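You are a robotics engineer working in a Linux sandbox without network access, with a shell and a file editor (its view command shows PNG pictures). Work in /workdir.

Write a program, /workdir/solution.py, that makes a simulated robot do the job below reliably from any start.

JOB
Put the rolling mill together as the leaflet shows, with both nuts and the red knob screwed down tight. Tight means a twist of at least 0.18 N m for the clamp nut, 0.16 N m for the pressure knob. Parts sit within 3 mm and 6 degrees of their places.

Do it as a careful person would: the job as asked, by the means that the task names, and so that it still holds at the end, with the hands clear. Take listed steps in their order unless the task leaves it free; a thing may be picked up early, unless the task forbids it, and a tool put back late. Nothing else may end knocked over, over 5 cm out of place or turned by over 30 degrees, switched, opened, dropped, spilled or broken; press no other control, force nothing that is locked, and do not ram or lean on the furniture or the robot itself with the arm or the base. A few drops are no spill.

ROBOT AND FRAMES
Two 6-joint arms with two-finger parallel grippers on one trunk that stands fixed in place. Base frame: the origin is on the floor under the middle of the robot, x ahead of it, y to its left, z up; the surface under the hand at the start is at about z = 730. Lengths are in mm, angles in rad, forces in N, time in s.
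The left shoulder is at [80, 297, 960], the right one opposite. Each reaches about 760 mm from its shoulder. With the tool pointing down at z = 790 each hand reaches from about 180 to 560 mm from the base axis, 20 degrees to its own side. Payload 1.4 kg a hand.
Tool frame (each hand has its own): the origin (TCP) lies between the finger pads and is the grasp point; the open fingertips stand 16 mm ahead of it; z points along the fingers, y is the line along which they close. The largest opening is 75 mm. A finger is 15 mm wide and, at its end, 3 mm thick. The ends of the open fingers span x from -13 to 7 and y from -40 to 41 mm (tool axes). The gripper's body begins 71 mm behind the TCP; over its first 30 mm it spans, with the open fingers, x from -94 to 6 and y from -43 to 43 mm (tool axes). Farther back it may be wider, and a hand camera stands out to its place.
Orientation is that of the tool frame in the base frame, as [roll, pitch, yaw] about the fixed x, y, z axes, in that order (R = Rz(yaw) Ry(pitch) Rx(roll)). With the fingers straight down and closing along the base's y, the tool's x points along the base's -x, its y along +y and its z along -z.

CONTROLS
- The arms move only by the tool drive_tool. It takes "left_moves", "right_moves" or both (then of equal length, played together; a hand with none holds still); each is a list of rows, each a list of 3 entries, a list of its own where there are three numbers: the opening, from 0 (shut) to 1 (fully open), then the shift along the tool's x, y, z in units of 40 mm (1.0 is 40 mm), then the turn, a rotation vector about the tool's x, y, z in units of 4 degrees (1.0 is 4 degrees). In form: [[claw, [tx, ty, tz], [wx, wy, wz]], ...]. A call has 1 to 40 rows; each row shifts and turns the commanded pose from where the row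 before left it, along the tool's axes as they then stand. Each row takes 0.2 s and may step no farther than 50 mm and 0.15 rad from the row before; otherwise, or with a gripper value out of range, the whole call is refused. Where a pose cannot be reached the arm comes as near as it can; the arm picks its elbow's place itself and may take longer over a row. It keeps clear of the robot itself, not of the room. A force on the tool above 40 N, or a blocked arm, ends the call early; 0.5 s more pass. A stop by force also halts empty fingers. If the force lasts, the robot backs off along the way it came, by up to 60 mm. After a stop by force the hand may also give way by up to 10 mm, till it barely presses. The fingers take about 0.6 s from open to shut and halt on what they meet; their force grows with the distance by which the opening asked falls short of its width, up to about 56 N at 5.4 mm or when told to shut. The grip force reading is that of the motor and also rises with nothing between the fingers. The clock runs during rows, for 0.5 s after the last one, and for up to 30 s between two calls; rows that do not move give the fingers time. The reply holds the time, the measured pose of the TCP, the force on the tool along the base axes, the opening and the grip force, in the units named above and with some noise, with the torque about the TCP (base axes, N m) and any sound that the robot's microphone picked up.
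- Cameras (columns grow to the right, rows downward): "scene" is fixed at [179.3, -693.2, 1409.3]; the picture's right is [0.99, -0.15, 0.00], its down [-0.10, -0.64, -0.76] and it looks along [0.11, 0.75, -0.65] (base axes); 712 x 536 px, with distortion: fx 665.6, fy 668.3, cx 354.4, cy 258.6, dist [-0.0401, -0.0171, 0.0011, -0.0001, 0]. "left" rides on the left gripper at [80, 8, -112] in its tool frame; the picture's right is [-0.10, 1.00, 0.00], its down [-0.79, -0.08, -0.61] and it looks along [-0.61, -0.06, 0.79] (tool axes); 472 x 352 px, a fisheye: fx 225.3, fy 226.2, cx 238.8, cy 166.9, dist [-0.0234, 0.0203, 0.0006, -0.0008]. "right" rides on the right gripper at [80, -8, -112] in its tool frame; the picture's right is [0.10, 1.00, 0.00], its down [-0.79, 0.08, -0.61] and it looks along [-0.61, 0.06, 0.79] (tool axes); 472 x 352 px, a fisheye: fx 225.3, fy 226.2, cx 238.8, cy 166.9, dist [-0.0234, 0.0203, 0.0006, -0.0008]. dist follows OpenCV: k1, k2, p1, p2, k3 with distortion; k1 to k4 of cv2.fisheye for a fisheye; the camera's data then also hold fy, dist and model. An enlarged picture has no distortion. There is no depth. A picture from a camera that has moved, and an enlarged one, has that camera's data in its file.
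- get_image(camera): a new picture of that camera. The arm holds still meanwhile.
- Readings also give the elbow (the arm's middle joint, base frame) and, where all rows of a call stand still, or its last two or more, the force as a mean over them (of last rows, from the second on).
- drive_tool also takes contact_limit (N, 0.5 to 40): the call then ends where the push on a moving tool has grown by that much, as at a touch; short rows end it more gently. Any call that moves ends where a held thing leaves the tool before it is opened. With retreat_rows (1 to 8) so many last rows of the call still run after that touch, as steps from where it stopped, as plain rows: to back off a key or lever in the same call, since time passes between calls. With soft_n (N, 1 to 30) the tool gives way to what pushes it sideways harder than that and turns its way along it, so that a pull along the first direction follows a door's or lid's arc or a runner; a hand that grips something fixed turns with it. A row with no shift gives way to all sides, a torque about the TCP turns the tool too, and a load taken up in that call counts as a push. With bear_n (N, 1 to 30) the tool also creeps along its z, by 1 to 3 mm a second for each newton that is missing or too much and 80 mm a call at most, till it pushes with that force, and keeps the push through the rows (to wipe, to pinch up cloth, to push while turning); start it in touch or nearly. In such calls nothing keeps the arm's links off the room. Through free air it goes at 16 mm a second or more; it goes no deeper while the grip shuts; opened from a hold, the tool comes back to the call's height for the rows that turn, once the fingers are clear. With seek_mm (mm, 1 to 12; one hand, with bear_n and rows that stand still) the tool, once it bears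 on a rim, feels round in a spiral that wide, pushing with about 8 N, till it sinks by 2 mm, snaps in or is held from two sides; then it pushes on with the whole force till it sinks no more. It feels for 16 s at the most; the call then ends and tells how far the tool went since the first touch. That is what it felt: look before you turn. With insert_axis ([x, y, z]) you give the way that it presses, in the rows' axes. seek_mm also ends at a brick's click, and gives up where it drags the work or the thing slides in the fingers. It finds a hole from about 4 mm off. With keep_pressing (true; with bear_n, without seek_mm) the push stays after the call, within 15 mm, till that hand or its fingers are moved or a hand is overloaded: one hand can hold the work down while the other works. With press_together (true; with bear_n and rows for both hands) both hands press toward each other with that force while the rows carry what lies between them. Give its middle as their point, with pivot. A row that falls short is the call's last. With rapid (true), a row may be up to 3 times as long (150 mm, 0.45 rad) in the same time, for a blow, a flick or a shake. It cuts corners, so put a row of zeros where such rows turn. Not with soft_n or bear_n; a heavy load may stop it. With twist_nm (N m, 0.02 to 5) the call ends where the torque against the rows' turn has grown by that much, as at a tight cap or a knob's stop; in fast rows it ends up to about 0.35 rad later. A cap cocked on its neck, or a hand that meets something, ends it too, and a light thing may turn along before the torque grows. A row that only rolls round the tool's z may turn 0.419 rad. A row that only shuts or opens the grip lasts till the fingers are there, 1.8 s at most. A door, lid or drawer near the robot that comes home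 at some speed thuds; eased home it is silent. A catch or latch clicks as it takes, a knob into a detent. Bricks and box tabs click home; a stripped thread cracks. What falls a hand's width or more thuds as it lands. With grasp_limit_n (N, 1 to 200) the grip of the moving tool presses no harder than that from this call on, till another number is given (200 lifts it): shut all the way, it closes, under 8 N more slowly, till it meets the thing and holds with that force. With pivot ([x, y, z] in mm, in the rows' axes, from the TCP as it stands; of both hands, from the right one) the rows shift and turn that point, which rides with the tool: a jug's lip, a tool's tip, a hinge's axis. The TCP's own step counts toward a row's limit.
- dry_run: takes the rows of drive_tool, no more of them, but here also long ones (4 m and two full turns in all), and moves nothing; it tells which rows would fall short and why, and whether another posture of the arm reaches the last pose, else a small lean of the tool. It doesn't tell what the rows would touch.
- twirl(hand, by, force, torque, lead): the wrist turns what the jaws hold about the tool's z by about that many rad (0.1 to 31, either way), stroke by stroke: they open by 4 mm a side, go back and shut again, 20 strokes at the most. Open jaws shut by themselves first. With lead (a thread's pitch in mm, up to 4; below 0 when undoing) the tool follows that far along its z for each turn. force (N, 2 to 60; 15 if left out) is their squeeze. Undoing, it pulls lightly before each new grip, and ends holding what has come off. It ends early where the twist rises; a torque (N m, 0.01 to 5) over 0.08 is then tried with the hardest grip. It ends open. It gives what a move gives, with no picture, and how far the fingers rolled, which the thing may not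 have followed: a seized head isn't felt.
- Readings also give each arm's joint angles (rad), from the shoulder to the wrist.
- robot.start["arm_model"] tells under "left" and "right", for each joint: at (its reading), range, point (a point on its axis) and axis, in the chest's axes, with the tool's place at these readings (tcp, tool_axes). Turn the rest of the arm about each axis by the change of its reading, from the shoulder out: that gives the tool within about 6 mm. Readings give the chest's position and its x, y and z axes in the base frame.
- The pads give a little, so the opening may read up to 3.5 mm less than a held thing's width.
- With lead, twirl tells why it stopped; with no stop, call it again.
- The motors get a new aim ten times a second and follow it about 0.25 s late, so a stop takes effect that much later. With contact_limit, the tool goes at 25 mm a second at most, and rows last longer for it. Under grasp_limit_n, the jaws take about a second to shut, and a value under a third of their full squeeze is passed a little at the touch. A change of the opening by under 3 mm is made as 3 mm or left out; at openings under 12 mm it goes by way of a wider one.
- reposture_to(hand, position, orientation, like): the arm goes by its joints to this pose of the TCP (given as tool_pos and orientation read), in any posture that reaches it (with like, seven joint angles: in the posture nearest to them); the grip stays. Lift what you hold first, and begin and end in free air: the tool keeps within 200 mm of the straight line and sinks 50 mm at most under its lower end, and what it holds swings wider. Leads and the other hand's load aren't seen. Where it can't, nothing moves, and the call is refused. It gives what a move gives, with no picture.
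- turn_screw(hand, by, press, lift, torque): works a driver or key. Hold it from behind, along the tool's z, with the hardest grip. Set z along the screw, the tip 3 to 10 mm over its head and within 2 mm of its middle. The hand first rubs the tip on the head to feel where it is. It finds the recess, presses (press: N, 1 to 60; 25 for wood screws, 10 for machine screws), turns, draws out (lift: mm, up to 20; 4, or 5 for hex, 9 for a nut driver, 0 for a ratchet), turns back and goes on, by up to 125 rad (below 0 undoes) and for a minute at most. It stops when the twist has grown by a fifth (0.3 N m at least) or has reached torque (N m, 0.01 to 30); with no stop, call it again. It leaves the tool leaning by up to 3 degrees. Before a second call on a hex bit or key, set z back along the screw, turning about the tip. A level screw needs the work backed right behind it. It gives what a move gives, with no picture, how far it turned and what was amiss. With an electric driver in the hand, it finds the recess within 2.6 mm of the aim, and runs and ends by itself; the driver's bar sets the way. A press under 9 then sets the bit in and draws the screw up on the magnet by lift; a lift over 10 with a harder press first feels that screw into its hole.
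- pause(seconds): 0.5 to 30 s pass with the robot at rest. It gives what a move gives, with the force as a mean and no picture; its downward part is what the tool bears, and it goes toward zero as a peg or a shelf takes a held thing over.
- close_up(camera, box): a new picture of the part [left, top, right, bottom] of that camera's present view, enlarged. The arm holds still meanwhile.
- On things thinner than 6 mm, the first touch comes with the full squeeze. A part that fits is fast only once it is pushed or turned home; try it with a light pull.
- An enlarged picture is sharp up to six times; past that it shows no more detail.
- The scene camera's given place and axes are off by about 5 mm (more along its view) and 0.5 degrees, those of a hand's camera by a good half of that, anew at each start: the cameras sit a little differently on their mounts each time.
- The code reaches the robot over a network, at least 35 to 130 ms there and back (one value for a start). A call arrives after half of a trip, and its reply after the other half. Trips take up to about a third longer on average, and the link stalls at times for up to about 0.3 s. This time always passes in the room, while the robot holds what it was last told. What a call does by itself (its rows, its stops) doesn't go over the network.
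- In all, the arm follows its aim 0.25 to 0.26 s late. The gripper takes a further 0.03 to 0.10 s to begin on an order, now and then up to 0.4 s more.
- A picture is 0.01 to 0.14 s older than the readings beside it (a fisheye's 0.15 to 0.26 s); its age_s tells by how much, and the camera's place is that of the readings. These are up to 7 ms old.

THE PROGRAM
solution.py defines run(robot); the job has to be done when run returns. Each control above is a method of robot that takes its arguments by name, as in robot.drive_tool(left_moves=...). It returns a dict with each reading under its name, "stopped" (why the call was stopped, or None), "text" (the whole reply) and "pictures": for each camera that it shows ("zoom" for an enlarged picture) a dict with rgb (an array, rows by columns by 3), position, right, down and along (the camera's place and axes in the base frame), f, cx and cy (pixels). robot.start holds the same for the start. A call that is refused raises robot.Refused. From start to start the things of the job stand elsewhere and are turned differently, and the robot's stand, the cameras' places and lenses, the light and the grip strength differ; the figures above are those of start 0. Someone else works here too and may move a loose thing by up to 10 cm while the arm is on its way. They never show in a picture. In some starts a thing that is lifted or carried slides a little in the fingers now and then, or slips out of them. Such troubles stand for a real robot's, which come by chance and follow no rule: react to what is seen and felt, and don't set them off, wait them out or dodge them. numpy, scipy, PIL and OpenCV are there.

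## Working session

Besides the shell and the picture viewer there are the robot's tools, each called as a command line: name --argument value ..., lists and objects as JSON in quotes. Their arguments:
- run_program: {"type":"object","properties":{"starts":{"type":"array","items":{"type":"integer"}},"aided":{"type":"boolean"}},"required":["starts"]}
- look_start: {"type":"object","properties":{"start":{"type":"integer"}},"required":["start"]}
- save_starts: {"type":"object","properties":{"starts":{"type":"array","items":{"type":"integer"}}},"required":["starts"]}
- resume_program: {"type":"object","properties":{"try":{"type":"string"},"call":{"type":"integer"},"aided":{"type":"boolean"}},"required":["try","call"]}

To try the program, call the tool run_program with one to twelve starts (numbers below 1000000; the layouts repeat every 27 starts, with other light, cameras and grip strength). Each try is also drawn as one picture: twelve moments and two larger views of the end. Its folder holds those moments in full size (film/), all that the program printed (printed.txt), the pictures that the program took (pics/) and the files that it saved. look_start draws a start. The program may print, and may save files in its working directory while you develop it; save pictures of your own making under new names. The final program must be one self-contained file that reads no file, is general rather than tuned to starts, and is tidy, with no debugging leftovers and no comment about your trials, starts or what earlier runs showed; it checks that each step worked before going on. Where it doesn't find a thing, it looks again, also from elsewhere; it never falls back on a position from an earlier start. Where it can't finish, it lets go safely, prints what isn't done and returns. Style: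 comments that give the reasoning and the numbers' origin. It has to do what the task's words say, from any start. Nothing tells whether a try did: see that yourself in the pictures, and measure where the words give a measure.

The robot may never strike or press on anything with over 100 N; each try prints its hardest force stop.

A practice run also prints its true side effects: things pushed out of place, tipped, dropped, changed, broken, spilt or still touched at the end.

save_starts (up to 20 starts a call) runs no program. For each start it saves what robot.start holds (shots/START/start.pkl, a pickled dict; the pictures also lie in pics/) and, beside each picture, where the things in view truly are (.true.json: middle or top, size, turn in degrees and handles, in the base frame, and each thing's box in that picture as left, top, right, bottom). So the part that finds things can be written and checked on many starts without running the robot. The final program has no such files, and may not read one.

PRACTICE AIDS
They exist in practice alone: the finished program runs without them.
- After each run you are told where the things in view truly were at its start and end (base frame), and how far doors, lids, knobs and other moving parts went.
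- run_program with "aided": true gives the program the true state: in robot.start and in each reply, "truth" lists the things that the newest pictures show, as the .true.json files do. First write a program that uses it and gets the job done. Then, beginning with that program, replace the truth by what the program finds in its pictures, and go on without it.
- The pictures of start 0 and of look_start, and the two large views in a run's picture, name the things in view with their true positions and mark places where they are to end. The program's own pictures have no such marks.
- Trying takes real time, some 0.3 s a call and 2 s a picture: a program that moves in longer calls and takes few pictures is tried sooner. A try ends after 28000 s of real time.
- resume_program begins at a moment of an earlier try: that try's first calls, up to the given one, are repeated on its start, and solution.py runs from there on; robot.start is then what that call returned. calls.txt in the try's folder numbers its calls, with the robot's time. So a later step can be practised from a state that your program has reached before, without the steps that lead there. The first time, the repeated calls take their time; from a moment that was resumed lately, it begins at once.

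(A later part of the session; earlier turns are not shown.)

```bash
cd /workdir && cat src/f_plan.py src/g_shop.py
```

```text
# ----------------------------------------------------------------------------------------------
# Choosing how to take a part: one grip has to work both where the part lies and where it goes.
# Where none does, the part is set down on the way, turned over or within the other arm's reach.
# ----------------------------------------------------------------------------------------------

# The corners of fingers, body and camera: whichever way the hand is held, one of them is the lowest.
GRIPPER_CORNERS = np.vstack([FINGERS[-1].hull, FINGERS[1].hull, GRIPPER_BODY.hull, box(62, 106, -29, 29, -140, -96)])
LIFT = np.array([8 * Z, 45 * Z])


@functools.cache
def grips_of(kind):
    """Tool poses in the part's frame that hold it well, with the width between the pads and a cost."""
    shape, found, done = kind.shape, [], []
    step = 2 if shape.radius < 30 else 3 if shape.radius < 56 else 4
    ups = np.unique(np.round([rest[2, :3] @ twin[:3, :3] for rest in kind.rests for twin in kind.twins], 3), axis=0)
    for direction, width in kind.spans:
        axes = swing(Y, direction)
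        plane = square_grid(shape.radius + 10, 1.5) @ axes[:, ::2].T
        borne = [(shape.distance(plane + s * (width / 2 - 0.15) * direction) < 0)
                 & (shape.distance(plane + s * (width / 2 + 0.5) * direction) > 0) for s in BOTH]
        touch = plane[borne[0] & borne[1]]
        touch = touch[np.random.default_rng(0).permutation(len(touch))[:400]]
        places = square_grid(shape.radius + 15, step)
        for R in (axes @ rot_y(angle) @ flip for angle in range(0, 360, 15) for flip in (np.eye(3), HALF_TURN)):
            if any(abs(kind.twins[:, :3, :3] @ R - other).max((1, 2)).min() < 0.01 for other in done):
                continue
            done.append(R)
            points, skin = (touch @ R)[:, ::2], shape.skin @ R
            near = places[cdist(places, points).min(1) < 15]
            x, z = np.moveaxis(points - near[:, None], -1, 0)
            on_pad = (z < 14) & (z > -10) & (x < 5.5) & (x > finger_cut(z)[0] + 1)
            count = on_pad.sum(1, keepdims=True) + 1e-9
            middle = on_pad @ points / count
            spread = np.sqrt(np.maximum(on_pad @ points ** 2 / count - middle ** 2, 0).sum(1)) + 1e-9
            depth = 16 - (middle - near)[:, 1]
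            # Nothing wider than the grip may lie under the fingers, and nothing may reach the palm.
            x, z = np.moveaxis(skin[abs(skin[:, 1]) > width / 2 + 0.8][:, ::2] - near[:, None], -1, 0)
            clear = ~((z < 18) & (x < 8.5) & (x > finger_cut(z)[0] - 2)).any(1) & (skin[:, 2].min() - near[:, 1] > -55)
            # A broad patch near the part's middle keeps it from swivelling, and one well inside the tips from popping out.
            cost = 4 / spread + norm(middle, axis=1) * math.sqrt(kind.grams) / 400 + 0.25 * np.maximum(8 - depth, 0)
            cost += abs(near[:, 0] - middle[:, 0] - 3) / 20
            cost[~clear | (count[:, 0] < 3) | (depth < 3.5) | (cost > 6)] = np.inf
            # Keep the best and then those farthest from the ones kept: cramped places need the odd ones.
            good, kept = np.flatnonzero(cost < min(4, cost.min() + 1.6)), []
            apart = np.full(len(good), 99.0)
            while len(kept) < 20 and (apart > 2.5).any():
                kept.append(good[(apart / (0.6 + cost[good] - cost.min())).argmax()])
                apart = np.minimum(apart, norm(near[good] - near[kept[-1]], axis=1))
            # For each way of lying, also the best that keeps the hand 1.5 mm off the ground.
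            for up in ups[ups @ R[:, 2] < 0]:
                lowest = near @ (up @ R)[::2] + (GRIPPER_CORNERS @ (up @ R)).min() - abs(up @ R[:, 1]) * (width + 14) / 2
                allowed = np.where(lowest > (shape.hull @ up).min() + 1.5, cost, np.inf)
                kept += [allowed.argmin()] * int(allowed.min() < np.inf)
            found += [(pose(R, R[:, ::2] @ near[k]), width, cost[k]) for k in sorted(set(kept))]
    return [np.array(column) for column in zip(*found)]


def square_grid(reach, step):
    line = np.arange(-(reach // step), reach // step + 1) * step
    return np.stack(np.meshgrid(line, line), -1).reshape(-1, 2)


def stations_on(corners, step):
    """Points along a broken line, the corners among them."""
    return np.vstack([corners[0]] + [np.linspace(a, b, 1 + math.ceil(norm(b - a) / step))[1:]
                                     for a, b in zip(corners, corners[1:])])


class Stop:
    """A pose at which a part is taken or left, with the cost of every grip there for both arms.

    Costs start as what the joints alone say; check() adds what things in the way say."""

    def __init__(self, kind, T, arms, obstacles, grips, failures, way=LIFT, seat=None, toll=0.0, goal=False):
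        self.kind, self.T, self.arms, self.obstacles, self.grips = kind, T, arms, obstacles, grips
        self.seat, self.toll, self.goal, self.moves = seat, toll, goal, {}
        self.way, self.slides = (seat.way, range(0, seat.slide + 1, 6)) if seat else (way, [0])
        tools = T @ kind.twins[:, None] @ grips[0]
        sunk = (tools[..., 2, :3] @ GRIPPER_CORNERS.T).min(-1) + tools[..., 2, 3] - abs(tools[..., 2, 1]) * grips[1] / 2
        hopeful = (sunk > min(ground_level(T[:3, 3]), apply(T, kind.shape.hull)[:, 2].min()) - 1) & (tools[..., 2, 2] < 0.1)
        tools, self.cost = tools[hopeful], np.full((2,) + hopeful.shape, np.inf, np.float32)
        lifted = tools.copy()
        lifted[:, :3, 3] += self.way[-1]
        cost = 1.2 * (1 + tools[:, 2, 2])
        # A pose within some 20 mm and 0.4 rad of one that has failed is likely to fail as well.
        for failed in failures:
            shift, turn = norm(tools[:, :3, 3] - failed[:3, 3], axis=1), norm(tools[:, :3, :3] - failed[:3, :3], axis=(1, 2))
            cost += 6 * np.exp(-(shift / 20) ** 2 - (turn / 0.4) ** 2 / 2)
        for k, arm in enumerate(arms):
            room = np.minimum(joint_room(arm.reach(tools)), joint_room(arm.reach(lifted)))
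            self.cost[k][hopeful] = np.where(room > 0.07, cost + 0.12 / np.maximum(room, 0.07), np.inf)

    def clearance(self, k, tool, offsets, opening):
        arm, room = self.arms[k], 10.0
        for by in offsets:
            q = arm.reach(shifted(tool, by))
            room = self.obstacles[k].arm_clearance(arm, q, opening, cap=room) if joint_room(q) > 0.05 else -1
            if room < 2:
                break
        return room

    def check(self, k, twin, grip):
        tool, width = self.T @ self.kind.twins[twin] @ self.grips[0][grip], self.grips[1][grip]
        best = (np.inf, None)
        for slide in self.slides:
            end = slide * Z
            corners = [end] + [corner for corner in self.way if not slide or corner[2] > slide]
            carried = self.clearance(k, tool, stations_on(corners, 10), width)
            if carried < 2:
                continue
            # Coming to a part takes more room than letting go of it.
            for spare in (16, 7) if self.seat else (22, 14, 9):
                opening = min(width + spare, FULL_OPENING)
                for back in (-50 * tool[:3, 2], unit(self.way[0]) * 50):
                    offsets = stations_on([end, end + back], 10)
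                    room = self.clearance(k, tool, offsets, opening)
                    if room >= 2 and self.passes_part(tool, offsets - end, opening):
                        extra = 5 / carried + 5 / room - 1 + slide / 8 + (3 if self.seat else 12) / spare
                        best = min(best, (extra, Move(self, self.arms[k], tool, width, opening, back, slide)),
                                   key=lambda option: option[0])
                        break
            if best[0] < 1.5 + slide / 8:
                break
        self.cost[k, twin, grip] += best[0]
        self.moves[k, twin, grip] = best[1]

    def passes_part(self, tool, offsets, opening):
        centres, radii = gripper_balls(opening)
        centres = apply(inv(self.T), apply(tool, centres) + offsets[1:, None])
        return (self.kind.shape.distance(centres.reshape(-1, 3)).reshape(centres.shape[:2]) - radii).min() > 0.5


# The tool's pose on the part, the opening for coming and going, the way back from there, and how far the part sinks.
Move = collections.namedtuple('Move', 'stop arm tool width opening back slide')


def swept_by(move):
    """Centres and radii of balls that cover the hand and the arm on their ways to and from a stop."""
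    arm, end = move.arm, move.slide * Z
    centres, radii = gripper_balls(move.opening)
    tools = [shifted(move.tool, by) for by in stations_on([end + move.back, end, *move.stop.way], 10)]
    balls = [(apply(T, centres), radii) for T in tools] + [arm.link_balls(arm.reach(T)) for T in tools]
    return [np.concatenate(column) for column in zip(*balls)]


class InHand:
    """Stands for the first stop when the part is already held: only the last of the grips is open to it."""
    toll, goal = 0.0, False

    def __init__(self, arm_number, grips):
        self.cost = np.full((2, 1, len(grips[1])), np.inf, np.float32)
        self.cost[arm_number, 0, -1] = 0
        self.moves = {(arm_number, 0, len(grips[1]) - 1): None}


def best_route(stops, grip_costs, most_legs):
    """Cheapest chain of carries from the first stop to a goal: its cost, and the two moves of each leg.

    Only the chain that looks cheapest is checked against obstacles; that repeats until it stays the cheapest."""
    table = np.array([stop.cost.min(1) for stop in stops])              # stop, arm, grip
    tolls, goals = np.array([stop.toll for stop in stops]), np.array([stop.goal for stop in stops])
    for _ in range(20000):
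        ahead = np.where(goals, tolls, np.inf)
        tables = []
        for _ in range(most_legs):
            leaving = table + ahead[:, None, None].astype(np.float32)
            leaving[0] = np.inf
            tables.append((leaving.argmin(0), table + leaving.min(0) + grip_costs))
            ahead = np.where(goals, 0, tables[-1][1].min((1, 2))) + tolls
        if not np.isfinite(ahead[0]):
            return np.inf, []
        here, legs, unchecked = 0, [], []
        for targets, totals in tables[::-1]:
            if not goals[here]:
                k, grip = np.unravel_index(totals[here].argmin(), totals[here].shape)
                ends = [(i, (k, stops[i].cost[k, :, grip].argmin(), grip)) for i in (here, targets[k, grip])]
                unchecked += [(i, key) for i, key in ends if key not in stops[i].moves]
                here = ends[1][0]
                legs.append([stops[i].moves.get(key) for i, key in ends])
        if not unchecked:
            return ahead[0], legs
        # The stops at both ends are the cramped ones; sifting them first saves most of the work.
        i, (k, _, grip) = min(unchecked, key=lambda u: 0 < u[0] < len(stops) - 1)
        while (key := (k, stops[i].cost[k, :, grip].argmin(), grip)) not in stops[i].moves and np.isfinite(stops[i].cost[key]):
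            stops[i].check(*key)
        table[i, k, grip] = stops[i].cost[k, :, grip].min()
    return np.inf, []


# ----------------------------------------------------------------------------------------------
# The workplace: both arms, what is known to be where, and how to get a look at it.
# The world's origin is the mill frame's, so every sight of the frame also calibrates an arm.
# ----------------------------------------------------------------------------------------------

OPEN_FINGERS = Shape(finger_pieces(1, FULL_OPENING) + finger_pieces(-1, FULL_OPENING))
# The middle of the band that a hand camera sees past its own fingers, in tool axes.
CLEAR_SIGHT = rot_y(-14) @ Z
# Hands travel above this, in case a part lies where none was seen.
LOW_THINGS = Shape([box(-205, 600, -540, 590, -60, 28)], step=500)


def calibrate(arm):
    """Joint offsets and base pose that best explain where the arm's camera saw the frame from."""
    q, seen = np.array([s[0] for s in arm.sightings]), [s[1] for s in arm.sightings]

    def base(x):
        return shifted(turned(arm.rough_base, rot(x[9:]), np.zeros(3)), x[6:9])

    def misfit(x):
        cameras = base(x) @ forward(q + x[:6], arm.side)[0] @ arm.mount
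        # What the model leaves over is about 1 mm and 0.25 degrees.
        errors = np.array([offset(a, b) for a, b in zip(cameras, seen)]) / np.repeat([1.0, 0.0044], 3)
        return np.r_[errors.ravel(), x / [0.01, 0.02, 0.02, 0.04, 0.04, 0.05, 30, 30, 5, 0.008, 0.008, 0.08]]

    x = least_squares(misfit, arm.solution, loss='soft_l1', f_scale=2, x_scale='jac').x
    arm.solution, arm.offsets, arm.base, arm.usual_base = x, x[:6], base(x), base(x)


def viewpoints(arm, target, distances, slant=20.0):
    """Joint angles from which the camera sees a point past the fingers, with the direction of each sight
    and a cost that favours the first distance, the given slant (degrees) and room in the joints."""
    sights = [rot_z(a) @ rot_y(t) for t in (8, 20, 32, 44, 56) for a in range(0, 360, 20)]
    axes = np.array([S @ DOWN @ rot_z(r) @ swing(CLEAR_SIGHT, Z) for S in sights for r in range(0, 360, 20)])
    sight = axes @ CLEAR_SIGHT
    found = []
    for rank, distance in enumerate(distances):
        T = np.tile(np.eye(4), (len(axes), 1, 1))
        T[:, :3, :3], T[:, :3, 3] = axes, target - distance * sight - axes @ arm.mount[:3, 3]
        q = arm.reach(T)
        ok = joint_room(q) > 0.06
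        cost = rank + abs(np.degrees(np.arccos(-sight[:, 2])) - slant) / 15 + 0.1 / np.maximum(joint_room(q), 0.06)
        found.append((q[ok], sight[ok], cost[ok]))
    return [np.concatenate(column) for column in zip(*found)]


class Part:
    """A part as it was last seen.  sure: from close by.  grip: its pose in the tool frame while it is held."""

    def __init__(self, kind, T, sure=False):
        self.kind, self.T, self.sure, self.grip, self.seat = kind, T, sure, None, None
        self.spin, self.lodged = np.eye(4), None

    def way_out(self):
        """Straight up, unless it got stuck on its way into a seat: then the rest of that way."""
        if self.lodged is None:
            return LIFT
        way = self.lodged.way + self.lodged.T[:3, 3] - self.T[:3, 3]
        return way[way @ unit(self.lodged.way[0]) > 3] if way[0] @ unit(self.lodged.way[0]) > 3 else LIFT

    def refit(self, view, T, prior, reach, tries=()):
        """Its pose near T by a view, with match and edge length.  A round part's spin only matters for
        finding its teeth or lobes again, so it is kept apart from the pose that the hand goes by."""
        found, match, length = follow_up(view, self.kind.shape, T @ self.spin, prior, reach, [U @ self.spin for U in tries])
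        note('fit', view, [(self.kind.shape, found)], match, length, offset(self.kind.nearest(found, T), T))
        T = self.kind.nearest(found, T)
        self.spin = inv(T) @ found
        return T, match, length


class Shop:
    def __init__(self, robot):
        self.robot = robot
        self.arms = [Arm(robot, 'left'), Arm(robot, 'right')]
        self.parts, self.scenery, self.hunches = [], [], []

    def other(self, arm):
        return self.arms[self.arms[0] is arm]

    def things(self, without=()):
        return self.scenery + [(p.kind.shape, p.T) for p in self.parts if p.grip is None and p not in without]

    def obstacles(self, arm, without=(), alone=False, extra=()):
        """All that the arm must keep off; alone leaves out the other arm, which can be moved away."""
        # Fingertips may come closer to the ground than to other things: its height is sure, and a touch is harmless.
        things = [(shape, shifted(T, -2 * Z) if shape in (TABLE, MAT) else T) for shape, T in self.things(without)]
        things += [(BENCH, arm.base), *extra]
        if alone:
            return Obstacles(things)
        other = self.other(arm)
        centres, radii = other.link_balls(other.q)
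        hand = apply(other.tool(), [(-44, 0, -70), (-10, 0, -10), (30, 0, -120), (84, 0, -118), (-44, 0, -130)])
        return Obstacles(things, (np.vstack([centres, hand]), np.r_[radii, 85, 52, 35, 32, 45]))

    def back_out(self, arm):
        """Leaves a cramped place by the way that was kept for that."""
        while arm.way_out:
            arm.follow(arm.line(arm.way_out.pop(0), 7, partly=True), 0 if arm.way_out else 3)

    def travel(self, arm, goal):
        """Moves an arm, and what it holds, to joint angles by a free way."""
        self.back_out(arm)
        arm.regain_aim()
        arm.base = arm.usual_base
        load = None if arm.held is None else apply(arm.held.grip, arm.held.kind.shape.skin)
        obstacles = self.obstacles(arm, extra=[(LOW_THINGS, HERE)])

        def clearance(q):
            return obstacles.arm_clearance(arm, q, arm.opening, load, cap=60)

        out, back = runway(arm, arm.q, clearance), runway(arm, goal, clearance)[::-1]
        way = find_way(out[-1], back[0], clearance)
        arm.follow(np.vstack([*out[1:], paced(way, 45 if load is None else 32), *back[1:], goal]))

    def park(self, arm):
        """Folds an arm up over its own end of the bench."""
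        home = np.array([0.25 * arm.side, -0.35, 1.35, 1.35, 0, 0])
        if joint_distance(arm.q, home) > 40:
            self.travel(arm, home)

    def go_see(self, arm, target, distances, slant=20.0, unlike=(), part=None):
        """Takes an arm to a good place for seeing a point; unlike lists sight directions to keep away from."""
        q, sight, cost = viewpoints(arm, target, distances, slant)
        cost += joint_distance(q, arm.q) / 500
        for direction in unlike:
            cost += 4 * np.exp(-np.arccos(np.clip(sight @ direction, -1, 1)) / 0.35)
        obstacles = self.obstacles(arm)
        blockers = [thing for thing in self.things([part]) if thing[0] not in (TABLE, MAT)] + [(BENCH, arm.base)]
        points = None if part is None else apply(part.T, part.kind.shape.skin[::len(part.kind.shape.skin) // 30])
        best = (np.inf, None)
        for k in np.argsort(cost)[:600]:
            if cost[k] >= best[0]:
                break
            eye, hidden = arm.camera(q[k])[:3, 3], 0
            if points is not None:
                hidden = np.any([s.hides(apply(inv(T), eye), apply(inv(T), points)) for s, T in blockers], 0).mean()
            if cost[k] + 12 * hidden < best[0] and obstacles.arm_clearance(arm, q[k], arm.opening) >= 28:
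                best = (cost[k] + 12 * hidden, k)
        if best[1] is None:
            raise Setback(f'the {arm.name} camera cannot get a sight there')
        self.travel(arm, q[best[1]])
        return sight[best[1]]

    # -- getting one's bearings

    def get_bearings(self):
        """Finds the frame, then each camera's place on its hand and each arm's true joint angles."""
        for arm in self.arms:
            arm.base = arm.usual_base = pose(p=[0, 0, -730 + TABLE_Z])
        # Until things have been seen, all the table is taken to be piled as high as the frame.
        self.scenery = [(Shape([box(170, 1000, -900, 900, -60, 150), box(590, 1000, -900, 900, 150, 260)], step=900), HERE)]
        for arm in self.arms[::-1]:
            self.park(arm)
        found = self.find_frame()
        for arm in self.arms:
            arm.base = arm.usual_base = arm.rough_base = inv(found) @ arm.base
            arm.sightings, arm.solution = [], np.zeros(12)
        unseen = Shape([box(-205, 260, -540, 590, TABLE_Z, 115), prism([(205, 0), (355, 265), (460, 0)], -290, 290)], step=900)
        self.scenery = [(TABLE, HERE), (MAT, HERE), (WALL, HERE), (FRAME, HERE), (unseen, HERE)]
        for arm in self.arms:
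            self.calibrate_arm(arm)
            self.park(arm)

    def find_frame(self):
        """The frame is the largest green thing; its edges tell it from the bridge plate and the leaflet."""
        for x, y in ((420, 60), (420, -160), (420, 280), (540, 60), (300, 60)):
            arm = self.arms[y < 0]
            target = np.array([x, y, 0.0])
            self.go_see(arm, target, (480, 420), slant=25)
            view = arm.look(target + box(-170, 170, -220, 220, 0, 0))
            red, green, blue = np.moveaxis(cv2.blur(view.rgb.astype(np.float32), (5, 5)) + 5, -1, 0)
            _, _, stats, middles = cv2.connectedComponentsWithStats((green > 1.1 * red).astype(np.uint8))
            best = (0.45, None)
            for k in 1 + np.argsort(-stats[1:, cv2.CC_STAT_AREA])[:3]:
                centre = view.on_level(middles[k], 35)
                if stats[k, cv2.CC_STAT_AREA] < 3000 * view.scale(centre) ** 2:
                    continue
                tries = [slide_into_place(FRAME, pose(rot_z(yaw), centre - [0, 0, 35]), view, 45)[0]
                         for yaw in range(-40, 41, 4)]
                for T in tries:
                    T = fit(FRAME, T, [view], stiffness(20, 5), (5, 3, 2, 1))[0]
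                    best = max(best, (edge_match(FRAME, T, view)[0], T), key=lambda b: b[0])
            self.park(arm)
            if best[1] is not None:
                R = best[1][:3, :3]
                return pose(swing(R[:, 2], Z) @ R, best[1][:3, 3] * [1, 1, 0])
        raise Setback('the frame of the mill was not found')

    def calibrate_arm(self, arm):
        """Looks at the frame in eight postures as unlike each other as can be, and at its own fingers."""
        q, _, cost = viewpoints(arm, np.array([0, -10, 55]), (330, 390, 280), slant=25)
        obstacles, used, fingers = self.obstacles(arm), [], []
        while len(arm.sightings) < 8:
            if len(used) == 16:
                raise Setback(f'the {arm.name} camera cannot make out the frame')
            novelty = np.min([norm((q - u) * [2, 1, 1, 1, 1, 0.6], axis=1) for u in used], 0) if used else 0
            # The readings may be 3 cm off at first, hence the wide berth.
            k = next(k for k in np.argsort(0.1 * cost - novelty) if obstacles.arm_clearance(arm, q[k], 75, cap=50) >= 50)
            used.append(q[k])
            self.travel(arm, q[k])
            if len(fingers) < 4:
                view = arm.look(apply(arm.tool(), box(-30, 10, -62, 62, -45, 22)))
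                view.T, view.blockers = arm.given_mount, [(GRIPPER_BODY, HERE)]
                fingers.append(view)
                guess = slide_into_place(OPEN_FINGERS, HERE, view, 7)[0] if len(fingers) == 1 else guess
                guess = fit(OPEN_FINGERS, guess, fingers, stiffness(3, 0.3), (3, 2, 1, 0.5), expected=HERE, limit=800)[0]
                arm.mount = inv(guess) @ arm.given_mount
            doubt = 45 if len(arm.sightings) < 3 else 20
            view = arm.look(FRAME.hull + np.sign(FRAME.hull - FRAME.middle) * doubt / 3)
            fits = [fit(FRAME, T, [view], stiffness(20, 5), (4, 3, 2, 1, 0.5))[0]
                    for T in slide_into_place(FRAME, HERE, view, doubt, rolls=(-6, -4, -2, 0, 2, 4, 6), count=4)]
            match, T = max(((edge_match(FRAME, T, view)[0], T) for T in fits), key=lambda f: f[0], default=(0, None))
            if match > 0.5:
                arm.sightings.append((view.q, inv(T) @ view.T))
                calibrate(arm)

    # -- finding parts

    def loose(self):
        return [part for part in self.parts if part.seat is None and part.grip is None]

    def unseated_kinds(self):
        kinds = list(KIT)
        for part in self.parts:
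            if part not in self.loose():
                kinds.remove(part.kind)
        return kinds

    def landmarks(self, parts):
        return [thing for thing in self.scenery if thing[0] is LEAFLET] + [(part.kind.shape, part.T) for part in parts]

    def survey(self, slant=20):
        """Looks over the whole table with both cameras, and notes what was seen but not made out as hunches."""
        views = []
        for arm, rows in zip(self.arms, ((425, 255, 85), (-425, -255, -85))):
            self.park(self.other(arm))
            for k, y in enumerate(rows):
                for x in (-100, 30, 160)[::-1 if k % 2 else 1]:
                    with contextlib.suppress(Setback):
                        self.go_see(arm, np.array([x, y, 0.0]), (380, 430, 330), slant)
                        views.append(arm.look(lathe([(145, 10)], at=(x, y, 0))))
                        register(views[-1])
        if not self.landmarks([]):
            self.scenery = [(TABLE, HERE), (MAT, HERE), (WALL, HERE), (FRAME, HERE), (LEAFLET, find_leaflet(views))]
        seated = [part for part in self.parts if part.seat]
        self.parts = seated + [Part(guess.kind, guess.T) for guess in search(views, self.unseated_kinds(), self.landmarks(seated))]
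        for view in views:
            weigh_pixels(view, self.landmarks(self.parts))
        self.hunches = [(colour, place) for colour in ('red', 'yellow', 'green', 'grey') for place in likely_places(views, colour)]
        return views

    def inspect(self, spot, radius, suspect=None):
        """Looks closely at a spot from two sides, and replaces what was believed to lie there by what does."""
        arms = sorted(self.arms, key=lambda arm: norm(apply(inv(arm.base), spot)[:2] - [60, 300 * arm.side]))
        region, views = lathe([(radius, -8), (0.7 * radius, 0.7 * radius)], at=spot, sides=8), []
        others = [part for part in self.parts if part is not suspect and part.grip is None]
        for arm in arms:
            sights = []
            with contextlib.suppress(Setback):
                self.park(self.other(arm))
                while len(views) < 2:
                    sights.append(self.go_see(arm, spot, np.array([170, 220, 270, 330]) + 1.2 * radius, 28, sights, suspect))
                    views.append(arm.look(region))
                    register(views[-1])
            if len(views) == 2:
                break
        if not views:
            raise Setback('no camera can get a sight of the place')
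        settled = [part for part in others if part.seat or norm(part.T[:3, 3] - spot) > radius]
        for view in views:
            view.blockers += [(FRAME, HERE)] + self.landmarks([part for part in settled if part.seat])
        found = search(views, self.unseated_kinds(), self.landmarks(settled), lambda place: norm((place - spot)[:2]) < radius)
        found = [refine(guess, views) for guess in found if min(coverage(v, guess.kind.shape, guess.T) for v in views) > 0.6]
        found = [Part(guess.kind, guess.T, sure=True) for guess in found if guess.match > 0.45]
        self.parts = [part for part in self.parts if part is not suspect and (
            part not in self.loose() or all(overlap(part, new) < 0.45 for new in found))] + found
        self.hunches = [hunch for hunch in self.hunches if norm((hunch[1] - spot)[:2]) > 0.7 * radius]
        return views, found
```

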